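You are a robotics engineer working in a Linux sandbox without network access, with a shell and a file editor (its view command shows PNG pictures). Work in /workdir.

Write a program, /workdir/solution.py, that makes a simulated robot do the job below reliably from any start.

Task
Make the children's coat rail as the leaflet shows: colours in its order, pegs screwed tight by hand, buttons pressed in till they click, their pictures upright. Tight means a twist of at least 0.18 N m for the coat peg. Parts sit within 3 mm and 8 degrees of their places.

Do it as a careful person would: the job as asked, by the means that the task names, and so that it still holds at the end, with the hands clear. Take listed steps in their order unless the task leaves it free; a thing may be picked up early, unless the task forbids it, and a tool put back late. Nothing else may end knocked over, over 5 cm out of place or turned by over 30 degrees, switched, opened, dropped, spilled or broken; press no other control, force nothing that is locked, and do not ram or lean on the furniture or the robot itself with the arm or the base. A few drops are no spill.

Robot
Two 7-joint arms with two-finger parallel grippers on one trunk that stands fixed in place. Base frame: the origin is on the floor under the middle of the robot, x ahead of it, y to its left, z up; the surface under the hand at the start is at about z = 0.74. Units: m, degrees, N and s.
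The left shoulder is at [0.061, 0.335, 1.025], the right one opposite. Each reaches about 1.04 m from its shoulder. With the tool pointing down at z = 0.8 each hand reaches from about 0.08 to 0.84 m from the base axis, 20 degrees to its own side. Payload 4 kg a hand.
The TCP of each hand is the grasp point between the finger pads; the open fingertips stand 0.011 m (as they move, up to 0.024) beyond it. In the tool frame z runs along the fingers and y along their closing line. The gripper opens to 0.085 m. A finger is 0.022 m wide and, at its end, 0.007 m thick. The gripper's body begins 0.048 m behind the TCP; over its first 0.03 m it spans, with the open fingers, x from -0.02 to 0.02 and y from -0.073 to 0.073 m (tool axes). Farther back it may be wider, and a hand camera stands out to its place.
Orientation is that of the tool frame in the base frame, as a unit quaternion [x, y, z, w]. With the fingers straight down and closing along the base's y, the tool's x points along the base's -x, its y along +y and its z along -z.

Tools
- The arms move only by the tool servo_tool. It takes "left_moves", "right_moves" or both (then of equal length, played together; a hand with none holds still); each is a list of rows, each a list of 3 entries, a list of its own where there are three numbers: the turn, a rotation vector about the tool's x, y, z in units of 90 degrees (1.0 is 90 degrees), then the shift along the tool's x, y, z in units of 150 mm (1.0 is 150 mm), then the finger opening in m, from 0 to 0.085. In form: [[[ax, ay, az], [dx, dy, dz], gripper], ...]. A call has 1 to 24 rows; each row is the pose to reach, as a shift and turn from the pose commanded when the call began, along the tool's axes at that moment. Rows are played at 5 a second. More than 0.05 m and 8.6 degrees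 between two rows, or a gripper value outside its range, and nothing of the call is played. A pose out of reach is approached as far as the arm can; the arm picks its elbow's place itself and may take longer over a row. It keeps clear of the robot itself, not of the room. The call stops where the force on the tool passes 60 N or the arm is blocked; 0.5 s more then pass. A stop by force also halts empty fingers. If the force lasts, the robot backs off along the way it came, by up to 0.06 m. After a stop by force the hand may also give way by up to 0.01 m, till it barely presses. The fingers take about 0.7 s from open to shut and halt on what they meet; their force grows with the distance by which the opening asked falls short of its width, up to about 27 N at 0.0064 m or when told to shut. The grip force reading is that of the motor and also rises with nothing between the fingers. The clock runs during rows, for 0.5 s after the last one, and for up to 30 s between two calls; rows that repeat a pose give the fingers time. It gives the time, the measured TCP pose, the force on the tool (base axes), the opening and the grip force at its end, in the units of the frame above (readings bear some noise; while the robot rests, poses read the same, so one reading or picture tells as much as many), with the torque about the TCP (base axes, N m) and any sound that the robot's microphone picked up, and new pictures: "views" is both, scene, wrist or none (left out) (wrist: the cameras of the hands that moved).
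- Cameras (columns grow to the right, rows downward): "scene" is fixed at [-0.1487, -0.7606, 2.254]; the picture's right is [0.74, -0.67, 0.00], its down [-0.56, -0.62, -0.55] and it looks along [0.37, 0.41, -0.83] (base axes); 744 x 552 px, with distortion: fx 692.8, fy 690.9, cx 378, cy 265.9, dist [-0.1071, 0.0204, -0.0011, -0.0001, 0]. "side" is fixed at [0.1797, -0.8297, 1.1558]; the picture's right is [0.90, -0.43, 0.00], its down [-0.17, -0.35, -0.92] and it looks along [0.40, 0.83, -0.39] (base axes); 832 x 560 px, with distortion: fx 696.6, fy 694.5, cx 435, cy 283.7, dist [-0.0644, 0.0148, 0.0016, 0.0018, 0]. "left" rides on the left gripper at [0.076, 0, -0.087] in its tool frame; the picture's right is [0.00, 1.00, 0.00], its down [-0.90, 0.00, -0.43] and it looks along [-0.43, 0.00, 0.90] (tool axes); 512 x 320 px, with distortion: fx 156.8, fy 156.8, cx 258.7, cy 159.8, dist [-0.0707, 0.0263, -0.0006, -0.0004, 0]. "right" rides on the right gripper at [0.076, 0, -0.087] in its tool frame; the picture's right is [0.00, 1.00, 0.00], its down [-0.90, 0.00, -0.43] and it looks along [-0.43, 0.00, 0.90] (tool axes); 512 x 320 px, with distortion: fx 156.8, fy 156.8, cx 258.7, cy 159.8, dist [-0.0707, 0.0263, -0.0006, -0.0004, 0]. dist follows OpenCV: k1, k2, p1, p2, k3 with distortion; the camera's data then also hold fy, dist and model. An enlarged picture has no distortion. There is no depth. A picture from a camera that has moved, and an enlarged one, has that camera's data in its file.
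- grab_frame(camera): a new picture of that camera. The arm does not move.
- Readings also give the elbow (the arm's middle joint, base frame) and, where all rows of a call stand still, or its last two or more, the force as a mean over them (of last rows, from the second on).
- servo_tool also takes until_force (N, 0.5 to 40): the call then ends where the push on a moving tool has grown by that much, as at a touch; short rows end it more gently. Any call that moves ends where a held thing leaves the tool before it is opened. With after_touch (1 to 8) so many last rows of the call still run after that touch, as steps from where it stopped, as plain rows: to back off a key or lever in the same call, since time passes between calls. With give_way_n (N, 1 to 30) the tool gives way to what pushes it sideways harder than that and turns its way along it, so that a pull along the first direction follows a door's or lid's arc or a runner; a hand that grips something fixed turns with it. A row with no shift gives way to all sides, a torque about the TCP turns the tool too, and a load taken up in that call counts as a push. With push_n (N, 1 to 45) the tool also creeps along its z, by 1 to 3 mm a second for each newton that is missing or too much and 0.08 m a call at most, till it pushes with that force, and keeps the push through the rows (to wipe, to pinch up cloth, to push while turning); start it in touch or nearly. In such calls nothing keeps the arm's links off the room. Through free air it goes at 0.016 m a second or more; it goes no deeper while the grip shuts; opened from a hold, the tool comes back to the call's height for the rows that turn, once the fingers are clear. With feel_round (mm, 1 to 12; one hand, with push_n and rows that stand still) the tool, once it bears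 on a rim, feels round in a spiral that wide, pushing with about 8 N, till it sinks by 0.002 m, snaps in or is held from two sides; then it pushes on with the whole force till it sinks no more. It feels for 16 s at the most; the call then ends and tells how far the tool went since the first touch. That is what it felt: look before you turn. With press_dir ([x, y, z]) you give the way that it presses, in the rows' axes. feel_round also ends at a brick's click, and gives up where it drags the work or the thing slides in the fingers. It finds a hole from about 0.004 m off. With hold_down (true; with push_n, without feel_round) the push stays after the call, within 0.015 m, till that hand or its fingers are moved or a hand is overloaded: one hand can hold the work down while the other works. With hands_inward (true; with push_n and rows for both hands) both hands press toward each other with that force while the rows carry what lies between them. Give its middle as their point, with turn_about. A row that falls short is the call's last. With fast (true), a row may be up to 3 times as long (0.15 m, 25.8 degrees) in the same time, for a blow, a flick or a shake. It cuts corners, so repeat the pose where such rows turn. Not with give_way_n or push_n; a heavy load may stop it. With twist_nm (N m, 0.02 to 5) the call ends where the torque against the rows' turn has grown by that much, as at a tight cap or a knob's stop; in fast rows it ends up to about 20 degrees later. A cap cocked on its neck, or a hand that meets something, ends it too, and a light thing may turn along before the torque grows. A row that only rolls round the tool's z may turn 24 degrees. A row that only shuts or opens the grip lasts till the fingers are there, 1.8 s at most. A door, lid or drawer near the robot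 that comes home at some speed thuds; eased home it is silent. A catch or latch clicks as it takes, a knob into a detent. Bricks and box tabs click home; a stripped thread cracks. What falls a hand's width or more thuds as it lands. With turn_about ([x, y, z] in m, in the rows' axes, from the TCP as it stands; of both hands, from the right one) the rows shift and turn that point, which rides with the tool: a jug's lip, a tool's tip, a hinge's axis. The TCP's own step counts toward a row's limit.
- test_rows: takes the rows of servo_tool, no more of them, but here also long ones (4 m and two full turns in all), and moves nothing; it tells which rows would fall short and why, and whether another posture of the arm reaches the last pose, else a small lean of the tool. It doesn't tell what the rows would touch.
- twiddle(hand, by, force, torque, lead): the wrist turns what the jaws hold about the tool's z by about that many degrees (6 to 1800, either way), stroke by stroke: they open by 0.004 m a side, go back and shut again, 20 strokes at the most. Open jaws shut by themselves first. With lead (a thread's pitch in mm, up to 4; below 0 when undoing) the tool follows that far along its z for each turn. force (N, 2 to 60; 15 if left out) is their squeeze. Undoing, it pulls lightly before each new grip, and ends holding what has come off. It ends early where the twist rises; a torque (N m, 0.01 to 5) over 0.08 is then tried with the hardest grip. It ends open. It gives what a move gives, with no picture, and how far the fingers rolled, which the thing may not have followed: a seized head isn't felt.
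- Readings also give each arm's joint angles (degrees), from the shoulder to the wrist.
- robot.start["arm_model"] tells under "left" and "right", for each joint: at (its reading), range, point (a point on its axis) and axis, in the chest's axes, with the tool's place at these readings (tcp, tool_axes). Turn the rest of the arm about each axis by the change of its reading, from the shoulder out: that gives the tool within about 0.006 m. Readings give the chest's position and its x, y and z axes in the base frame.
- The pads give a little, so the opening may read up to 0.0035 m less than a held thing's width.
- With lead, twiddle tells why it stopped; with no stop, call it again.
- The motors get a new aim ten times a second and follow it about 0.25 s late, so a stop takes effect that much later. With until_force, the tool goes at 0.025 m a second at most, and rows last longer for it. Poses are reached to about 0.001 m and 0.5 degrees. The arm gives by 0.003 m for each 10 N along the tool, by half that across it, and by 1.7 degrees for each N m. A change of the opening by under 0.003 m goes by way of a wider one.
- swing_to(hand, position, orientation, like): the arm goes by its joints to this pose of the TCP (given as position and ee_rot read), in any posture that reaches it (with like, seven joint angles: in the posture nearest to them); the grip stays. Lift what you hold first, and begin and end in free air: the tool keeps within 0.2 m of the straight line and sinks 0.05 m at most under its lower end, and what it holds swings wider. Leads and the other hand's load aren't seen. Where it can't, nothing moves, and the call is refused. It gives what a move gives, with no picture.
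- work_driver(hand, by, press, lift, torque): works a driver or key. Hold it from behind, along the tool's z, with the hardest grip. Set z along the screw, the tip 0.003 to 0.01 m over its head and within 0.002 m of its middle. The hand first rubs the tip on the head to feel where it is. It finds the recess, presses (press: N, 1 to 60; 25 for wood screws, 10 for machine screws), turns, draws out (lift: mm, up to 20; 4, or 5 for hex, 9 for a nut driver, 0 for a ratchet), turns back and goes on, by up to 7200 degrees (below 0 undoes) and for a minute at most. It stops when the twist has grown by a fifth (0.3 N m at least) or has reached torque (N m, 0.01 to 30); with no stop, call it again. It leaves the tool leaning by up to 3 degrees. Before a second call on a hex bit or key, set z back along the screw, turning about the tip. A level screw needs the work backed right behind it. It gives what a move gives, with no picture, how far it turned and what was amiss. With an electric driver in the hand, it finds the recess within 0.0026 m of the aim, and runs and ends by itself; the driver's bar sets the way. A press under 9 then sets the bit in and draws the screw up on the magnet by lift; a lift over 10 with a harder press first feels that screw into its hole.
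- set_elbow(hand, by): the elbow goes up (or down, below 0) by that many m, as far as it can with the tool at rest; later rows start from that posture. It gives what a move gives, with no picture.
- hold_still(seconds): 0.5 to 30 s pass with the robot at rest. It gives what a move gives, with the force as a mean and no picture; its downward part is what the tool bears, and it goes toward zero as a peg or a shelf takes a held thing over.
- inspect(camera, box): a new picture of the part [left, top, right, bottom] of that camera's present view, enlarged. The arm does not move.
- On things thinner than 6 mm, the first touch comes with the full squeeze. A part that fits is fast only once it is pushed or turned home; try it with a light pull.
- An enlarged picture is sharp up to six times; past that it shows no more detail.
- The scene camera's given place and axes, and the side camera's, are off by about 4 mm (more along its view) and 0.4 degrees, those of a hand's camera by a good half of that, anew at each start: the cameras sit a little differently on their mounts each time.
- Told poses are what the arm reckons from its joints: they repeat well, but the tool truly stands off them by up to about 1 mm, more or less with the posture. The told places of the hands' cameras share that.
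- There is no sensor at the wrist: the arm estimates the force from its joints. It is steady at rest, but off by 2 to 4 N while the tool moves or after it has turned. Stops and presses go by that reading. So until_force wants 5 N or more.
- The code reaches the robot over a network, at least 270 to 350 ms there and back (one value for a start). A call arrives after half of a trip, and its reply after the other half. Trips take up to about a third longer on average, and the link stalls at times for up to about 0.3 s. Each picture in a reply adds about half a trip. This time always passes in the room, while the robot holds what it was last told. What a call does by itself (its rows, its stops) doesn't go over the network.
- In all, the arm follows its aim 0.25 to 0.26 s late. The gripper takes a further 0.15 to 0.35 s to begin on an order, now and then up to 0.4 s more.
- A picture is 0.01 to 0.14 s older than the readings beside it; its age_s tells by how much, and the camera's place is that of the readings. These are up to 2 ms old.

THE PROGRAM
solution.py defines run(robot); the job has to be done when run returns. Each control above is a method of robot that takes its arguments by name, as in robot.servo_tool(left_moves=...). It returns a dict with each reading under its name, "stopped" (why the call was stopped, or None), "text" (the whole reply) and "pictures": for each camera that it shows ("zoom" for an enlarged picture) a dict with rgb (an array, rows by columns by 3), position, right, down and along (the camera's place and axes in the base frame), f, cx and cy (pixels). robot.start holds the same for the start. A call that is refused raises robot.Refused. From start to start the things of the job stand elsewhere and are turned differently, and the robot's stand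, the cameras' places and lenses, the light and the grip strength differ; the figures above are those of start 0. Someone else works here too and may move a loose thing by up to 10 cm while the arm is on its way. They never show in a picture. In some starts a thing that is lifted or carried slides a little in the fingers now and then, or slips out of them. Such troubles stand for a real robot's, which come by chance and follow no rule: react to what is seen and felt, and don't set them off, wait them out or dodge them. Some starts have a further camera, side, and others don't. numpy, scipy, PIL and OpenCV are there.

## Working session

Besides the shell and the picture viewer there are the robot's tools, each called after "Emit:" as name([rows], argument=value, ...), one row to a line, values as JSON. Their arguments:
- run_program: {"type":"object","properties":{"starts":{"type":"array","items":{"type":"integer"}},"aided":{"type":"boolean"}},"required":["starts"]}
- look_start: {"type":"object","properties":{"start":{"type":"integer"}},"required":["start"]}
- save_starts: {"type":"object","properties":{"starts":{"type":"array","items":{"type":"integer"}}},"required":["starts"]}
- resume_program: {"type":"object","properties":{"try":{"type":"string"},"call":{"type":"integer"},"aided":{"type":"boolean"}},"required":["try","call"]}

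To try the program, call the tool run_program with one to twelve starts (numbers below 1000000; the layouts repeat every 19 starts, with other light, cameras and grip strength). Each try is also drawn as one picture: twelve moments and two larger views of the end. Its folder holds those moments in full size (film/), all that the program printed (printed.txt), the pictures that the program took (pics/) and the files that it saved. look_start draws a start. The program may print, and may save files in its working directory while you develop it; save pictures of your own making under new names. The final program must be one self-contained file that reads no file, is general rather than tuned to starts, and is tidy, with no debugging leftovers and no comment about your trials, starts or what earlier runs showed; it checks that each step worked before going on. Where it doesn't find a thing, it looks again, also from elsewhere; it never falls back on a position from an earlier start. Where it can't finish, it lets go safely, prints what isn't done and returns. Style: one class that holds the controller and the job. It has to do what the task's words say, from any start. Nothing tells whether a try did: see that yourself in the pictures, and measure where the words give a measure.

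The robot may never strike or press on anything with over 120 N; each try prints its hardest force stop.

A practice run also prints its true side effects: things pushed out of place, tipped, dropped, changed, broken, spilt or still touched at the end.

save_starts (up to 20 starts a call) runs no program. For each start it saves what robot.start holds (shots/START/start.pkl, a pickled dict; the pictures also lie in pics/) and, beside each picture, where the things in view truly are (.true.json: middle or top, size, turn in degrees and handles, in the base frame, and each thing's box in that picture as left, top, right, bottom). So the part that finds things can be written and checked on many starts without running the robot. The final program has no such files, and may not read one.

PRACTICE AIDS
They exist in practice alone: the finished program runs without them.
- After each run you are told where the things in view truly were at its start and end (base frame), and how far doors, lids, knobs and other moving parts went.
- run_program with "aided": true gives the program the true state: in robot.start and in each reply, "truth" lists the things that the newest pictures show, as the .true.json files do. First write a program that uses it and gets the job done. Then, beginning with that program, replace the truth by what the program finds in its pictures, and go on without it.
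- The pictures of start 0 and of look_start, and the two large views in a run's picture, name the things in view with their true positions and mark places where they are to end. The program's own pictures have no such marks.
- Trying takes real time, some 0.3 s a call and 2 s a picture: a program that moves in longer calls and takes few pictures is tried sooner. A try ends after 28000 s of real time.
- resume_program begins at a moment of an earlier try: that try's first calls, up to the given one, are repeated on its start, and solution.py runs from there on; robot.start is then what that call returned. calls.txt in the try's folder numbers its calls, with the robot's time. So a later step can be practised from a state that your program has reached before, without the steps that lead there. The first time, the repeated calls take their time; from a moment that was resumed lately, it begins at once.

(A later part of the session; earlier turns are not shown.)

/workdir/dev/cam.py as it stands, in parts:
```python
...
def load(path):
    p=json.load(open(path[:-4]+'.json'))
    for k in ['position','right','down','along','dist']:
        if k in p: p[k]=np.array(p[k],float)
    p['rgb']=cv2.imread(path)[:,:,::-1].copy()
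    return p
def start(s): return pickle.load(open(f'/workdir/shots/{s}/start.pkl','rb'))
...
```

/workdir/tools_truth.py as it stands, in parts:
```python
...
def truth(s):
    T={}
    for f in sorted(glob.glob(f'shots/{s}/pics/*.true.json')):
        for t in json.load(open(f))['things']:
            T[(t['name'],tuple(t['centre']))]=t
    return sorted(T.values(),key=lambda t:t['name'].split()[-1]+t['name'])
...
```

View /tmp/a.png

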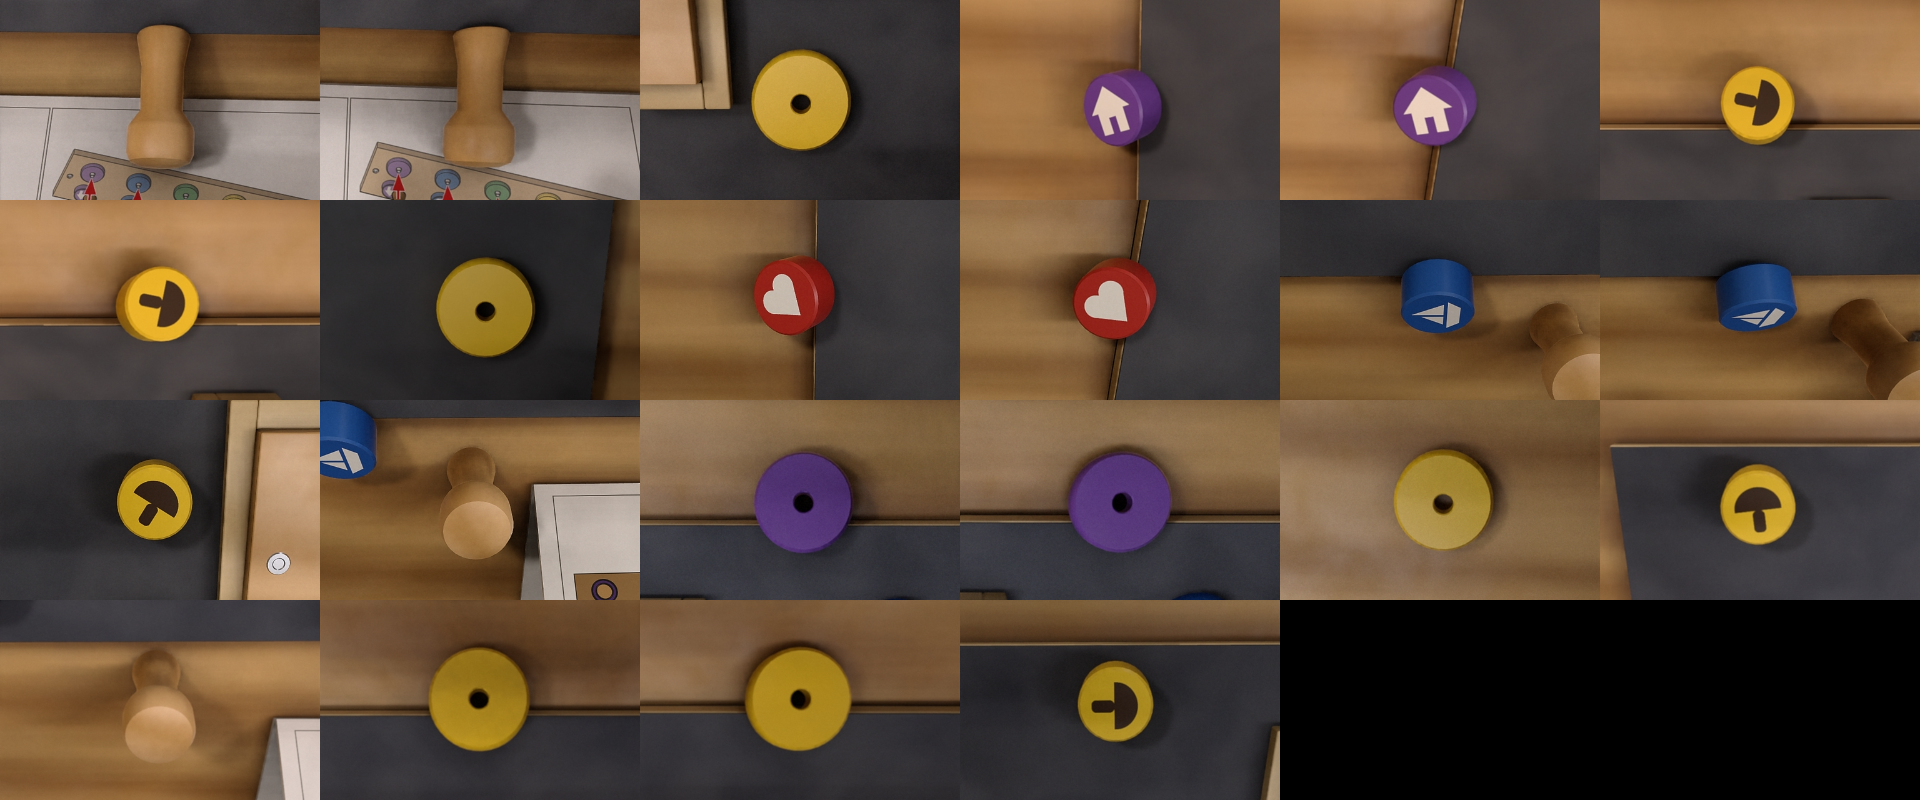

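```bash
cd /workdir; ls; ls dev runs; wc -l dev/*.py solution.py
```

```text
dev
pics
runs
shots
solution.py
start0
tools_truth.py
dev:
__pycache__
ba.py
cam.py
fitik.py
kin.py
lib.py
mont.py
vis.py

runs:
002_start0
003_start0
004_start0
005_start0
006_start0
006_start1
006_start10
006_start16
006_start2
007_start6
   29 dev/ba.py
   33 dev/cam.py
   23 dev/fitik.py
   12 dev/kin.py
   53 dev/lib.py
   12 dev/mont.py
  115 dev/vis.py
   21 solution.py
  298 total
```

```bash
cd /workdir; cat dev/vis.py dev/cam.py dev/lib.py dev/kin.py
```

```text
import numpy as np, cv2
from scipy.spatial.transform import Rotation as Rot
MM=0.001
UP=np.array([0,0,1.])
def unit(v): return v/np.linalg.norm(v,axis=-1,keepdims=True)
def frame(a):
    u=unit(np.cross(a,[0,1.,0] if abs(a[1])<0.8 else [1.,0,0])); return np.array([u,np.cross(a,u),a])
class View:
    def __init__(s,p,fix=np.zeros(6)):
        s.rgb=p['rgb']; s.told=(np.array(p['position'],float),np.array([p['right'],p['down'],p['along']],float))
        s.f=np.array([p['f'],p.get('fy',p['f'])]); s.c=np.array([p['cx'],p['cy']]); s.dist=np.array(p.get('dist',np.zeros(5)),float)
        s.correct(fix); s.p=p
        l=np.log(cv2.GaussianBlur(s.rgb.astype(np.float32),(0,0),0.7)+14)
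        s.lab=l@np.array([[.25,1,.45],[.35,-1,.45],[.1,0,-.9]],np.float32)
    def correct(s,fix):
        p,R=s.told; s.eye=p+fix[:3]@R; s.R=Rot.from_rotvec(fix[3:]).as_matrix()@R
    def project(s,X):
        c=(X-s.eye)@s.R.T; n=c[...,:2]/np.maximum(c[...,2:],1e-3)
        if s.dist.any():
            k1,k2,p1,p2,_=s.dist; x,y=n[...,0],n[...,1]; r=x*x+y*y; g=1+k1*r+k2*r*r
            n=np.stack([x*g+2*p1*x*y+p2*(r+2*x*x),y*g+p1*(r+2*y*y)+2*p2*x*y],-1)
        return n*s.f+s.c
    def sample(s,img,uv):
        m=uv.astype(np.float32); return cv2.remap(img,m[...,0],m[...,1],cv2.INTER_LINEAR,borderMode=cv2.BORDER_REPLICATE)
    def inside(s,uv,m=2):
        h,w=s.rgb.shape[:2]; return (uv[...,0]>m)&(uv[...,0]<w-1-m)&(uv[...,1]>m)&(uv[...,1]<h-1-m)
    def edges(s,X,T,reach):
        uv=s.project(X); t=unit(s.project(X+T*1e-4)-uv+1e-9); n=t@np.array([[0,1.],[-1,0]])
        st=np.arange(-np.ceil(reach)-2,np.ceil(reach)+2.1,1.0)
        g=sum(s.sample(s.lab,(uv+k*t)[:,None]+st[:,None]*n[:,None]) for k in(-2,-1,0,1,2))/5
        g=np.linalg.norm(g[:,2:]-g[:,:-2],axis=2); st=st[1:-1]
        mid=g[:,1:-1]; pk=(mid>=g[:,:-2])&(mid>g[:,2:])
        sc=pk*np.minimum(mid,0.25+0.1*mid)*np.exp(-(st[1:-1]/reach)**2)
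        i=sc.argmax(1)+1; r=np.arange(len(i)); a,b,c=g[r,i-1],g[r,i],g[r,i+1]
        off=st[i]+np.clip(0.5*(a-c)/np.minimum(a-2*b+c,-1e-6),-.5,.5)
        w=np.clip((b-0.015)/0.06,0,1)*(sc.max(1)>0)*s.inside(uv)
        return uv+off[:,None]*n,n,w,off
class Shape:
    def __init__(s,profile,rings,hole=None):
        s.pr=np.array(profile,float)*MM; s.rings=rings; s.h=s.pr[:,1].max(); s.r=s.pr[:,0].max(); s.pr[:,1]-=s.h/2; s.hole=hole
    def radius(s,z): return np.interp(z,s.pr[:,1],s.pr[:,0],left=-1,right=-1)
    def outline(s,c,a,eye,step=0.0015):
        F=frame(a); e=F@(eye-c); P=[];T=[]
        rings=[tuple(s.pr[i]) for i in s.rings]
        for r,z in rings:
            k=max(20,int(2*np.pi*r/step)); th=np.arange(k)*2*np.pi/k
            P.append(np.c_[r*np.cos(th),r*np.sin(th),np.full(k,z)]); T.append(np.c_[-np.sin(th),np.cos(th),np.zeros(k)])
        rho,phi=np.hypot(e[0],e[1]),np.arctan2(e[1],e[0])
        for i,((r0,z0),(r1,z1)) in enumerate(zip(s.pr[:-1],s.pr[1:])):
            q=(r0+(r1-r0)*(e[2]-z0)/(z1-z0))/max(rho,1e-6)
            if abs(q)<1 and z1-z0>0.002:
                k=max(2,int((z1-z0)/step)); u=(np.arange(k)+.5)[:,None]/k
                for th in(phi+np.arccos(q),phi-np.arccos(q)):
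                    p0=np.array([r0*np.cos(th),r0*np.sin(th),z0]);p1=np.array([r1*np.cos(th),r1*np.sin(th),z1])
                    P.append(p0+u*(p1-p0)); T.append(np.tile(unit(p1-p0),(k,1)))
        for i in range(1,len(s.pr)-1):
            if i in s.rings: continue
            r,z=s.pr[i]; k=int(2*np.pi*r/step); th=np.arange(k)*2*np.pi/k; ce=rho*np.cos(th-phi)
            face=[ce>r+(s.pr[j][0]-r)*(e[2]-z)/(s.pr[j][1]-z) for j in(i-1,i+1)]
            th=th[face[0]!=face[1]]
            P.append(np.c_[r*np.cos(th),r*np.sin(th),np.full(len(th),z)]); T.append(np.c_[-np.sin(th),np.cos(th),np.zeros(len(th))])
        if s.hole:
            th=np.arange(20)*np.pi/10; P.append(np.c_[s.hole*np.cos(th),s.hole*np.sin(th),np.full(20,np.sign(e[2])*s.h/2)]); T.append(np.c_[-np.sin(th),np.cos(th),np.zeros(20)])
        P=np.vstack(P);T=np.vstack(T)
        Q=P[:,None]+unit(e-P)[:,None]*np.geomspace(0.0004,s.h+2*s.r,22)[:,None]
        seen=~(np.hypot(Q[...,0],Q[...,1])<s.radius(Q[...,2])-0.00005).any(1)
        return c+P[seen]@F,T[seen]@F
PEG=Shape([(12,0),(9.5,13),(9.5,35),(15,43),(15,56),(13.5,59)],[0,5])
BUTTON=Shape([(15,0),(16,1),(16,17),(15,18)],[2])
COLLAR=Shape([(22,0),(22,8)],[0,1],hole=0.0047)
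STUD=Shape([(4,0),(4,14),(3.15,15)],[0,2])
class Ring:
    def __init__(s,r): s.r=r
    def outline(s,c,a,eye,step=0.0015):
        k=int(2*np.pi*s.r/step); th=np.arange(k)*2*np.pi/k; F=frame(a)
        return c+s.r*np.c_[np.cos(th),np.sin(th),0*th]@F,np.c_[-np.sin(th),np.cos(th),0*th]@F
def fit(views,shape,c,a,sig=(0.01,0.01,0.01,0.5),reaches=(3,2,1.3,0.8,0.6,0.5)):
    c=np.array(c,float);a=unit(np.array(a,float));c0=c.copy();a0=a.copy()
    W=1/np.array([sig[0],sig[1],sig[2],sig[3],sig[3]])**2
    for reach in reaches:
        F=frame(a); J=[];r=[];w=[];hit=[]
        for v in views:
            X,T=shape.outline(c,a,v.eye); px=v.f[0]/((c-v.eye)@v.R[2])
            m,n,wt,off=v.edges(X,T,max(reach*MM*px,1.5)); uv=v.project(X)
            D=[np.eye(3)[k] for k in range(3)]+[np.cross(F[k],X-c) for k in range(2)]
            J.append(np.stack([((v.project(X+1e-5*d)-uv)*n).sum(1)/1e-5 for d in D],1)/px); r.append(off/px); w.append(wt)
            hit.append((wt*np.exp(-(off/max(0.4*MM*px,1.0))**2))[v.inside(uv)])
        J=np.vstack(J);r=np.concatenate(r);w=np.concatenate(w)
        rv=np.cross(a,a0); prior=np.r_[c0-c,F[:2]@rv]; d=np.zeros(5)
        for it in range(4):
            k=w/(1+((r-J@d)/(0.35*reach*MM))**2)/(0.4*MM)**2
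            d=np.linalg.solve((J.T*k)@J+np.diag(W),(J.T*k)@r+W*prior)
        c=c+d[:3]; a=Rot.from_rotvec(d[3:]@F[:2]).apply(a)
    hit=np.concatenate(hit)
    return c,a,hit.mean() if len(hit) else 0.
def draw(v,shape,c,a,im=None,col=(255,0,255)):
    im=v.rgb.copy() if im is None else im
    for u in v.project(shape.outline(c,a,v.eye)[0]): cv2.circle(im,tuple(int(round(x*16)) for x in u),14,col,-1,cv2.LINE_AA,4)
    return im
def tensor(v):
    if not hasattr(v,'ten'):
        gx=cv2.Sobel(v.lab,cv2.CV_32F,1,0)/4; gy=cv2.Sobel(v.lab,cv2.CV_32F,0,1)/4
        xx,yy,xy=(gx*gx).sum(2),(gy*gy).sum(2),(gx*gy).sum(2); k=1/(xx+yy+0.06**2)
        v.ten=cv2.GaussianBlur(np.dstack([(xx-yy)*k,2*xy*k]),(0,0),1.0)
    return v.ten
def search(v,shape,c,a,reach):
    X,T=shape.outline(c,a,v.eye); uv=v.project(X); t=unit(v.project(X+T*1e-4)-uv)
    depth=(c-v.eye)@v.R[2]; R=int(reach*v.f[0]/depth)+1
    ten=tensor(v); h,w=ten.shape[:2]; pad=np.pad(ten,((2*R,2*R),(2*R,2*R),(0,0))); S=np.zeros((2*R+1,2*R+1),np.float32)
    for (x,y),(tx,ty) in zip(np.round(uv).astype(int),t):
        if -R<=x<w+R and -R<=y<h+R:
            S+=pad[y+R:y+3*R+1,x+R:x+3*R+1]@np.float32([ty*ty-tx*tx,-2*tx*ty])
    y,x=np.unravel_index(S.argmax(),S.shape)
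    r=(c-v.eye)+depth*(((x-R)/v.f[0])*v.R[0]+((y-R)/v.f[1])*v.R[1])
    return v.eye+r*(c[2]-v.eye[2])/r[2],S.max()/len(X)
import numpy as np, cv2, pickle, json
def load(path):
    p=json.load(open(path[:-4]+'.json'))
    for k in ['position','right','down','along','dist']:
        if k in p: p[k]=np.array(p[k],float)
    p['rgb']=cv2.imread(path)[:,:,::-1].copy()
    return p
def start(s): return pickle.load(open(f'/workdir/shots/{s}/start.pkl','rb'))
def KR(p):
    K=np.array([[p['f'],0,p['cx']],[0,p.get('fy',p['f']),p['cy']],[0,0,1.]])
    R=np.array([p['right'],p['down'],p['along']],float)
    return K,R,np.array(p.get('dist',np.zeros(5)),float)
def proj(p,X):
    K,R,d=KR(p); X=np.asarray(X,float); sh=X.shape[:-1]
    c=(X.reshape(-1,3)-p['position'])@R.T
    return cv2.projectPoints(c,np.zeros(3),np.zeros(3),K,d)[0].reshape(sh+(2,))
def ray(p,uv):
    K,R,d=KR(p)
    n=cv2.undistortPoints(np.asarray(uv,float).reshape(-1,1,2),K,d).reshape(-1,2)
    r=np.c_[n,np.ones(len(n))]@R
    return r/np.linalg.norm(r,axis=1)[:,None]
def onz(p,uv,z):
    r=ray(p,uv); return p['position']+r*((z-p['position'][2])/r[:,2])[:,None]
def tri(obs):
    A=np.zeros((3,3));b=np.zeros(3)
    for p,uv in obs:
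        r=ray(p,uv)[0];M=np.eye(3)-np.outer(r,r);A+=M;b+=M@p['position']
    return np.linalg.solve(A,b)
def plane(p,o,u,v,w,h,res):
    a,b=np.meshgrid(np.arange(w)*res,np.arange(h)*res)
    X=np.array(o)+a[...,None]*np.array(u)+b[...,None]*np.array(v)
    m=proj(p,X).astype(np.float32)
    return cv2.remap(p['rgb'],m[...,0],m[...,1],cv2.INTER_CUBIC)
import numpy as np, cv2, time, pickle
from scipy.spatial.transform import Rotation as Rot
from cam import *
DOWN=np.diag([-1.,1,-1])
def rz(d): return Rot.from_euler('z',d,degrees=True).as_matrix()
def ry(d): return Rot.from_euler('y',d,degrees=True).as_matrix()
def rx(d): return Rot.from_euler('x',d,degrees=True).as_matrix()
class B:
    def __init__(s,robot):
        s.robot=robot; s.r=dict(robot.start); s.g={h:min(0.085,s.r[h+'_gripper_width']) for h in('left','right')}; s.pics=[]
    def call(s,name,**k):
        t=time.time(); r=getattr(s.robot,name)(**k); s.dt=time.time()-t; s.r.update(r); s.last=r; return r
    def pose(s,h): return np.array(s.r[h+'_position']),Rot.from_quat(s.r[h+'_ee_rot']).as_matrix()
    def move(s,h,p=None,R=None,g=None,step=0.03,ang=8,**k):
        p0,R0=s.pose(h); p=p0 if p is None else np.array(p,float); R=R0 if R is None else R
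        if g is not None: s.g[h]=g
        rv=Rot.from_matrix(R0.T@R).as_rotvec(); d=R0.T@(p-p0)
        n=int(max(1,np.ceil(np.linalg.norm(d)/step),np.ceil(np.degrees(np.linalg.norm(rv))/ang)))
        m=min(n,24)
        rows=[[list(rv*i/n/(np.pi/2)),list(d*i/n/0.15),s.g[h]] for i in range(1,m+1)]
        r=s.call('servo_tool',**{h+'_moves':rows},**k)
        if m<n and not r['stopped']: return s.move(h,p,R,step=step,ang=ang,**k)
        return r
    def still(s,h,n=1,g=None,**k):
        if g is not None: s.g[h]=g
        return s.call('servo_tool',**{h+'_moves':[[[0,0,0],[0,0,0],s.g[h]]]*n},**k)
    def grab(s,h,tag=''):
        p=s.call('grab_frame',camera=h)['pictures'][h]; p['pose']=s.pose(h) if h in s.g else None; p['tag']=tag; p['cam']=h; s.pics.append(p); s.cur=p; return p
    def zoom(s,h,X,half,tag=''):
        c=s.camera(h); uv=proj(c,np.array(X,float)); d=np.linalg.norm(X-c['position']); w=c['f']*half/d
        box=[uv[0]-w*1.6,uv[1]-w,uv[0]+w*1.6,uv[1]+w]
        H,W=c['rgb'].shape[:2]
        box=[int(np.clip(v,0,m)) for v,m in zip(box,[W,H,W,H])]
        p=s.call('inspect',camera=h,box=box)['pictures']['zoom']; p['pose']=s.pose(h) if h in s.g else None; p['tag']=tag; p['cam']=h; p['box']=box; s.pics.append(p); return p
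    def camera(s,h):
        if not hasattr(s,'c0'): s.c0={}
        if h not in s.c0:
            st=s.robot.start
            if h in (st.get('pictures') or {}): s.c0[h]=(st['pictures'][h],(np.array(st[h+'_position']),Rot.from_quat(st[h+'_ee_rot']).as_matrix()) if h in s.g else None)
            else:
                p=s.grab(h); s.c0[h]=(p,p['pose'])
        c,ps=s.c0[h]
        if ps is None: return c
        p,R=s.pose(h); M=R@ps[1].T; c=dict(c)
        c['position']=p+M@(c['position']-ps[0])
        for k in('right','down','along'): c[k]=M@c[k]
        return c
    def show(s,h,tag=''):
        r=s.r; p,R=s.pose(h)
        print(f"{tag} t={r['time']} real={s.dt:.1f} p={p} rv={Rot.from_matrix(R@DOWN).as_rotvec(degrees=True).round(1)} F={r[h+'_force']} T={r[h+'_wrist_torque']} w={r[h+'_gripper_width']} gf={r[h+'_finger_force']} stop={(s.last.get('stopped') or '')[:90]}")
        extra=[l for l in s.last['text'].split('\n') if not l.startswith(('left_','right_','chest','time','left joints','right joints','stopped in'))]
        if extra: print('    ',extra)
    def save(s): pickle.dump(s.pics,open('pics.pkl','wb'))
import numpy as np, pickle
from scipy.spatial.transform import Rotation as Rot
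class Arm:
    def __init__(s,m,chest=(0,0,1.025)):
        s.at=np.radians(m['at']); s.P=np.array(m['point'])+chest; s.A=np.array(m['axis']); s.A/=np.linalg.norm(s.A,axis=1)[:,None]
        s.tcp=np.array(m['tcp'])+chest; s.R=np.array(m['tool_axes']).T; s.lim=np.radians(m['range'])
    def fk(s,q):
        R=np.eye(3); t=np.zeros(3); P=[];A=[]; Ms=Rot.from_rotvec(s.A*(q-s.at)[:,None]).as_matrix()
        for p,a,M in zip(s.P,s.A,Ms):
            P.append(R@p+t);A.append(R@a); t=t+R@(p-M@p); R=R@M
        x=R@s.tcp+t; P=np.array(P);A=np.array(A)
        return x,R@s.R,np.vstack([np.cross(A,x-P).T,A.T]),P
```

```bash
cd /workdir; cat dev/ba.py dev/fitik.py dev/mont.py tools_truth.py solution.py; python3 -c "
import pickle
s=pickle.load(open('shots/0/start.pkl','rb'))
for k,v in s.items():
    if k not in('pictures','text'): print(k,v)
print({k:{a:(b if a!='rgb' else b.shape) for a,b in v.items()} for k,v in s['pictures'].items()})
"; ls shots/0 shots/0/pics
```

```text
from vis import *; import pickle
from scipy.optimize import least_squares
np.set_printoptions(suppress=True,precision=3,linewidth=150)
P=pickle.load(open('../runs/004_start0/pics.pkl','rb'))
obs=[]
for p in P[:24]:
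    k,i,yaw=p['tag'].split(); i=int(i); v=View(p)
    if k=='stud': sh=STUD;c=np.array([0.538,-0.015+0.0875*(2-i),0.7735])
    else: sh=Ring(0.0168);c=np.array([0.592,-0.015+0.0875*(2-i),0.766])
    c0,s0=search(v,sh,c,UP,0.008)
    c2,a,s2=fit([v],sh,c0,UP,(0.01,0.01,0.01,1e-4),(1.3,1,0.8,0.6,0.5))
    X,T=sh.outline(c2,UP,v.eye); m,n,w,off=v.edges(X,T,2.5)
    pass
    obs.append((v,k,i,X-c2,m,n,w*(abs(off)<2),p['cam']))
def res(q,show=False):
    out=[]
    bx,by,yaw,pitch,dx,rs,hs,rst=q[12:20]
    for v,k,i,L,m,n,w,h in obs:
        f=q[:6] if h=='right' else q[6:12]; v.correct(f*MM*np.array([1,1,1,2,2,2]))
        c=np.array([0.538+bx*MM,-0.015+by*MM+(0.0875+pitch*MM)*(2-i),0.7735]); c[0]+=yaw*MM*(2-i); c[:2]+=(q[20:22] if h=="left" else -q[20:22])*MM
        L=L.copy()
        if k=='sock': c+=[0.054+dx*MM,0,-0.0075+hs*MM]; L*=1+rs/16.8
        else: L[:,2]=L[:,2]+hs*MM*(0.0075-L[:,2])/0.015; L[:,:2]*=1+rst/4
        r=((v.project(c+L)-m)*n).sum(1)*0.2; out.append(r*w/np.sqrt(w.sum())*3)
        if show:
            J=np.stack([((v.project(c+L+1e-3*d)-v.project(c+L))*n).sum(1)*0.2 for d in np.eye(3)[:2]],1)
            print(h,v.p['tag'],np.linalg.lstsq(J*w[:,None],-r*w)[0],np.sqrt((w*r*r).sum()/w.sum()).round(3))
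    return np.concatenate(out+[q[:12]/3])
s=least_squares(res,np.zeros(22)); res(s.x,True); print(s.x[:6],s.x[6:12],'bx,by,yaw,pitch,dx,rs,hs,rst',s.x[12:])
from kin import *
np.set_printoptions(suppress=True,precision=1,linewidth=160)
am,q0,log=pickle.load(open('../runs/007_start6/log.pkl','rb'))
arm=Arm(am['right'])
def sim(q,x1,R1,k=0,pw=1,w=0):
    x0,R0,_,_=arm.fk(q); rv=Rot.from_matrix(R1@R0.T).as_rotvec(); n=30
    for i in range(1,n+1):
        xt=x0+(x1-x0)*i/n; Rt=Rot.from_rotvec(rv*i/n).as_matrix()@R0
        x,R,J,P=arm.fk(q); e=np.r_[xt-x,Rot.from_matrix(Rt@R.T).as_rotvec()]
        u=(q-arm.lim.mean(1))/(np.diff(arm.lim)[:,0]/2)
        Wi=np.diag(1/(1+w*u**8))
        Jp=Wi@J.T@np.linalg.inv(J@Wi@J.T+1e-6*np.eye(6)); dq=Jp@e
        q=q+dq-(np.eye(7)-Jp@J)@(k*np.sign(u)*abs(u)**pw)/n
        q=np.clip(q,*arm.lim.T)
    return q
if __name__=='__main__':
  prev=np.radians(q0)
  for l in log:
    q=np.radians(l[4]); x,R,J,P=arm.fk(q)
    if l[0] not in('up','still','swing'):
        nv=np.linalg.svd(J)[2][-1]; nv*=np.sign(nv[2])
        s=sim(prev,x,R); print(str(l[0]).ljust(32),np.degrees(q),'d',round(np.degrees((q-s)@nv),1),'null',nv, 'q.n',round(np.degrees(q@nv)), ((P[3]-arm.fk(s)[3][3])*100))
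    prev=q
import sys,pickle,cv2,numpy as np
def mont(ims,cols,out='/tmp/a.png',size=None):
    ims=[cv2.resize(i,size) if size else i for i in ims]
    while len(ims)%cols: ims.append(ims[0]*0)
    cv2.imwrite(out,np.vstack([np.hstack(ims[i:i+cols]) for i in range(0,len(ims),cols)])[:,:,::-1])
if __name__=='__main__':
    P=pickle.load(open(sys.argv[1]+'/pics.pkl','rb'))
    sl=slice(*[int(a) if a else None for a in sys.argv[2].split(':')]) if len(sys.argv)>2 else slice(None)
    ims=[]
    for i,p in list(enumerate(P))[sl]:
        im=cv2.resize(p['rgb'],(512,320)); cv2.putText(im,f"{i} {p['tag']}",(4,18),0,0.6,(255,0,255),2); ims.append(im)
    mont(ims,3)
import json,glob,sys
def truth(s):
    T={}
    for f in sorted(glob.glob(f'shots/{s}/pics/*.true.json')):
        for t in json.load(open(f))['things']:
            T[(t['name'],tuple(t['centre']))]=t
    return sorted(T.values(),key=lambda t:t['name'].split()[-1]+t['name'])
if __name__=='__main__':
    for s in sys.argv[1:]:
        print('--',s)
        for t in truth(s): print('  ',t['name'],t['centre'],t['size'],t['yaw'],t['tilt'],t['foot_top_z'])
import sys; sys.path.insert(0,'/workdir/dev')
from lib import *
A=np.array
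def orient(yaw,lean=0,az=0):
    return Rot.from_rotvec(np.radians(lean)*A([np.sin(np.radians(az)),-np.cos(np.radians(az)),0])).as_matrix()@rz(yaw)@DOWN
def run(robot):
    b=B(robot); log=[]
    h='right'
    def rec(tag): log.append((tag,b.r['time'],b.r[h+'_position'],b.r[h+'_ee_rot'],b.r[h+'_joint angles'],b.r[h+'_elbow'],[l for l in b.last['text'].split('\n') if not l.startswith(('left_','right_','chest','time'))]))
    b.move('left',[0.35,0.30,1.0],DOWN)
    seq=[([0.5,-0.2,0.9],0,0),([0.5,-0.42,0.9],0,0),([0.72,-0.42,0.9],0,0),([0.72,-0.14,0.88],0,0),([0.55,0.05,0.88],0,0),([0.55,-0.2,0.88],0,0),([0.55,-0.2,0.88],-120,0),([0.55,-0.2,0.88],-240,0),([0.55,-0.2,0.88],-100,0),([0.55,-0.2,0.88],60,0),([0.55,-0.2,0.88],0,0),'up',([0.5,-0.45,0.88],0,0),([0.72,-0.45,0.88],0,0),([0.4,-0.45,0.88],0,0),'up',([0.4,-0.45,0.88],-90,0),([0.65,-0.45,0.88],-90,0),([0.65,-0.1,0.88],-90,0),([0.4,-0.1,0.88],0,0),([0.4,-0.3,0.88],0,40),([0.4,-0.3,0.88],0,-30),([0.4,-0.3,0.88],0,0),'still','still']
    for e in seq:
        if e=='up': b.call('set_elbow',hand=h,by=0.2)
        elif e=='still': b.still(h,10)
        else: b.move(h,e[0],orient(e[1],e[2]),step=0.04,ang=8 if np.linalg.norm(b.pose(h)[0]-e[0])>0.01 or e[2] or abs(b.pose(h)[1][2,2])<0.99 else 20)
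        rec(e)
    for yaw,ang,fast in((-160,23.5,False),(0,23.5,False),(-160,25,True),(0,25,True)):
        b.move(h,None,orient(yaw),ang=ang,fast=fast); rec(('roll',yaw,fast))
    b.call('swing_to',hand=h,position=[0.6,-0.1,0.9],orientation=Rot.from_matrix(orient(-180)).as_quat().tolist()); rec('swing')
    pickle.dump((robot.start['arm_model'],robot.start[h+'_joint angles'],log),open('log.pkl','wb'))
    open('log.txt','w').write('\n'.join(str((l[0],l[1],l[4],l[5],[x[-30:] for x in l[6]])) for l in log))
stopped None
time 0.0
left_position [0.4482, 0.1021, 1.0365]
left_ee_rot [-0.001, 1.0, 0.0, 0.0]
left_force [0.0, 0.0, 0.0]
left_wrist_torque [0.0, 0.0, 0.0]
left_gripper_width 0.0851
left_finger_force 0.1
left_joint angles [8.6, 23.5, -32.6, 82.6, 12.7, 77.6, 138.2]
left_elbow [0.223, 0.3119, 1.412]
right_position [0.4506, -0.3041, 1.0743]
right_ee_rot [0.0, 1.0, 0.0, 0.0]
right_force [0.0, 0.0, 0.0]
right_wrist_torque [0.0, 0.0, 0.0]
right_gripper_width 0.0851
right_finger_force 0.0
right_joint angles [-46.9, 33.2, -85.6, 87.2, 33.1, 89.9, 142.1]
right_elbow [0.2059, -0.5022, 1.3809]
chest position [-0.0002, 0.0, 1.0248]
chest axes [[1.0, 0.0004, 0.0], [-0.0004, 1.0, 0.0], [0.0, 0.0, 1.0]]
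arm_model {'left': {'at': [8.64, 23.47, -32.57, 82.6, 12.67, 77.58, 138.2], 'range': [[-175.0, 175.0], [-126.0, 126.0], [-175.0, 175.0], [2.0, 145.0], [-175.0, 175.0], [-117.0, 117.0], [-175.0, 175.0]], 'point': [[0.06, 0.33, -0.1284], [0.0608, 0.3353, 0.0], [0.1446, 0.329, 0.193], [0.2235, 0.3116, 0.3873], [0.3714, 0.1712, 0.3439], [0.4485, 0.1021, 0.3212], [0.4484, 0.1019, 0.1537]], 'axis': [[0.0, 0.0, -1.0], [0.1502, 0.9887, 0.0], [0.3937, -0.0598, 0.9173], [0.6147, 0.7591, -0.2144], [0.7285, -0.6506, -0.2147], [0.6661, 0.7459, -0.0002], [0.0001, -0.0003, -1.0]], 'slides': [False, False, False, False, False, False, False], 'tcp': [0.4484, 0.1019, 0.0117], 'tool_axes': [[-1.0, -0.0006, -0.0001], [-0.0006, 1.0, -0.0003], [0.0001, -0.0003, -1.0]]}, 'right': {'at': [-46.9, 33.15, -85.59, 87.17, 33.06, 89.93, 142.14], 'range': [[-175.0, 175.0], [-126.0, 126.0], [-175.0, 175.0], [2.0, 145.0], [-175.0, 175.0], [-117.0, 117.0], [-175.0, 175.0]], 'point': [[0.06, -0.33, -0.1284], [0.0561, -0.3337, 0.0], [0.13, -0.422, 0.1761], [0.2054, -0.5018, 0.3557], [0.3666, -0.3696, 0.3591], [0.4501, -0.3045, 0.359], [0.4501, -0.3043, 0.1915]], 'axis': [[0.0, 0.0, 1.0], [0.7302, 0.6833, 0.0], [-0.3737, 0.3993, -0.8372], [-0.5143, 0.662, 0.5453], [-0.7894, -0.6139, 0.0007], [-0.6139, 0.7894, -0.0003], [-0.0007, -0.0001, 1.0]], 'slides': [False, False, False, False, False, False, False], 'tcp': [0.4502, -0.3043, 0.0495], 'tool_axes': [[-1.0, -0.0001, -0.0007], [-0.0001, 1.0, 0.0001], [0.0007, 0.0001, -1.0]]}}
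{'scene': {'position': array([-0.1487, -0.7606,  2.254 ]), 'right': array([ 0.7417, -0.6708,  0.    ]), 'down': array([-0.5582, -0.6172, -0.5544]), 'along': array([ 0.3719,  0.4112, -0.8322]), 'f': 692.8, 'cx': 378.0, 'cy': 265.9, 'fy': 690.9, 'dist': array([-1.071e-01,  2.040e-02, -1.100e-03, -1.000e-04,  0.000e+00]), 'model': 'radial', 'age_s': 0.119, 'rgb': (552, 744, 3)}, 'right': {'position': array([ 0.373 , -0.304 ,  1.1625]), 'right': array([ 4.e-04,  1.e+00, -6.e-04]), 'down': array([ 9.021e-01, -2.000e-04,  4.316e-01]), 'along': array([ 4.316e-01, -7.000e-04, -9.021e-01]), 'f': 156.8, 'cx': 258.7, 'cy': 159.8, 'fy': 156.8, 'dist': array([-0.0707,  0.0263, -0.0006, -0.0004,  0.    ]), 'model': 'radial', 'age_s': 0.107, 'rgb': (320, 512, 3)}, 'left': {'position': array([0.3733, 0.1016, 1.1237]), 'right': array([-4.e-04,  1.e+00, -8.e-04]), 'down': array([9.023e-01, 8.000e-04, 4.311e-01]), 'along': array([ 4.311e-01, -6.000e-04, -9.023e-01]), 'f': 156.8, 'cx': 258.7, 'cy': 159.8, 'fy': 156.8, 'dist': array([-0.0707,  0.0263, -0.0006, -0.0004,  0.    ]), 'model': 'radial', 'age_s': 0.123, 'rgb': (320, 512, 3)}, 'side': {'position': array([ 0.1797, -0.8297,  1.1558]), 'right': array([ 0.9015, -0.4327,  0.    ]), 'down': array([-0.1682, -0.3504, -0.9214]), 'along': array([ 0.3987,  0.8307, -0.3886]), 'f': 696.6, 'cx': 435.0, 'cy': 283.7, 'fy': 694.5, 'dist': array([-0.0644,  0.0148,  0.0016,  0.0018,  0.    ]), 'model': 'radial', 'age_s': 0.128, 'rgb': (560, 832, 3)}}
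shots/0:
pics
start.pkl

shots/0/pics:
000_left.json
000_left.png
000_left.true.json
000_right.json
000_right.png
000_right.true.json
000_scene.json
000_scene.png
000_scene.true.json
000_side.json
000_side.png
000_side.true.json
```

View /workdir/start0/pics/000_scene.png

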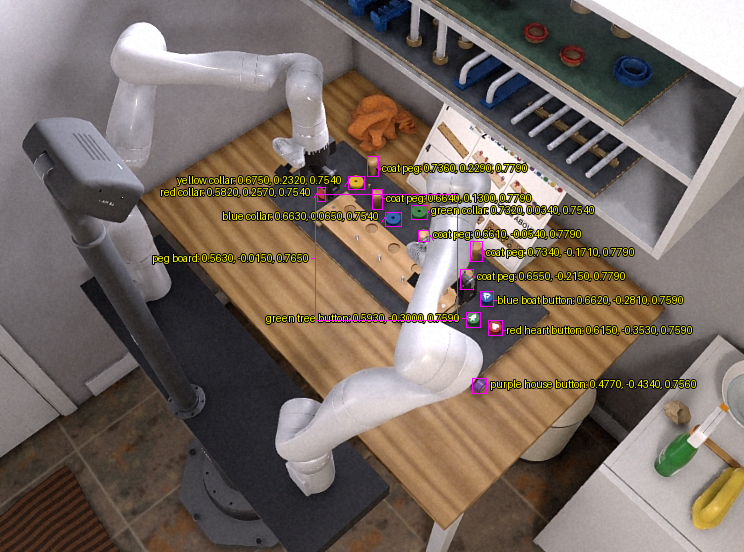

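View /workdir/start0/pics/000_side.png

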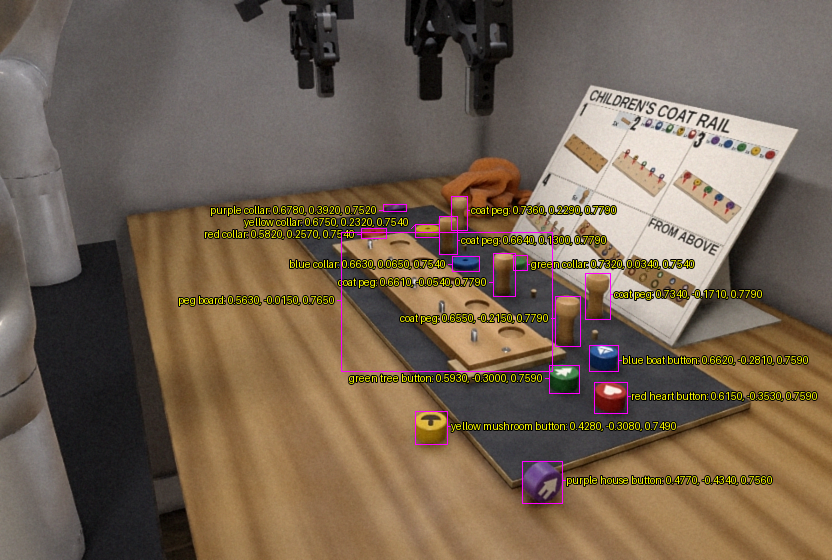

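```bash
cd /workdir; cat > dev/plan_view.py <<'E'
import sys; sys.path.insert(0,'/workdir')
from tools_truth import truth
import numpy as np, cv2
COL=dict(red=(220,40,40),yellow=(230,200,30),green=(40,170,60),blue=(40,90,220),purple=(150,60,200),coat=(190,150,100))
ims=[]
for s in range(19):
    T=truth(s); im=np.full((250,460,3),235,np.uint8); k=380
    f=lambda x,y:(int(230-y*k),int(250-(x-0.25)*k))
    b=[t for t in T if t['name']=='peg board'][0]['centre']
    cv2.rectangle(im,f(b[0]-.105,b[1]-.4),f(b[0]+.193,b[1]+.4),(170,170,170),-1)
    cv2.rectangle(im,f(b[0]-.056,b[1]-.225),f(b[0]+.056,b[1]+.225),(220,190,140),-1)
    cv2.line(im,f(b[0]+.231,b[1]-.21),f(b[0]+.231,b[1]+.21),(0,0,0),2)
    n=0
    for t in T:
        w=t['name'].split()
        if w[-1] in('button','collar','peg'):
            n+=1
            r={'button':.016,'collar':.022,'peg':.015}[w[-1]]
            cv2.circle(im,f(*t['centre'][:2]),int(r*k),COL[w[0]],-1)
            if w[-1]=='collar': cv2.circle(im,f(*t['centre'][:2]),2,(255,255,255),-1)
            if t['tilt']>3: cv2.putText(im,str(round(t['tilt'])),f(t['centre'][0],t['centre'][1]-.02),0,0.4,(0,0,0),1)
    cv2.putText(im,f'{s} ({n})',(3,15),0,0.5,(0,0,0),1); cv2.rectangle(im,(0,0),(459,249),(0,0,0),1)
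    ims.append(im)
ims.append(ims[0]*0)
cv2.imwrite('/tmp/a.png',np.vstack([np.hstack(ims[i:i+4]) for i in range(0,20,4)])[:,:,::-1])
E
python3 dev/plan_view.py
```

```text
(no output)
```

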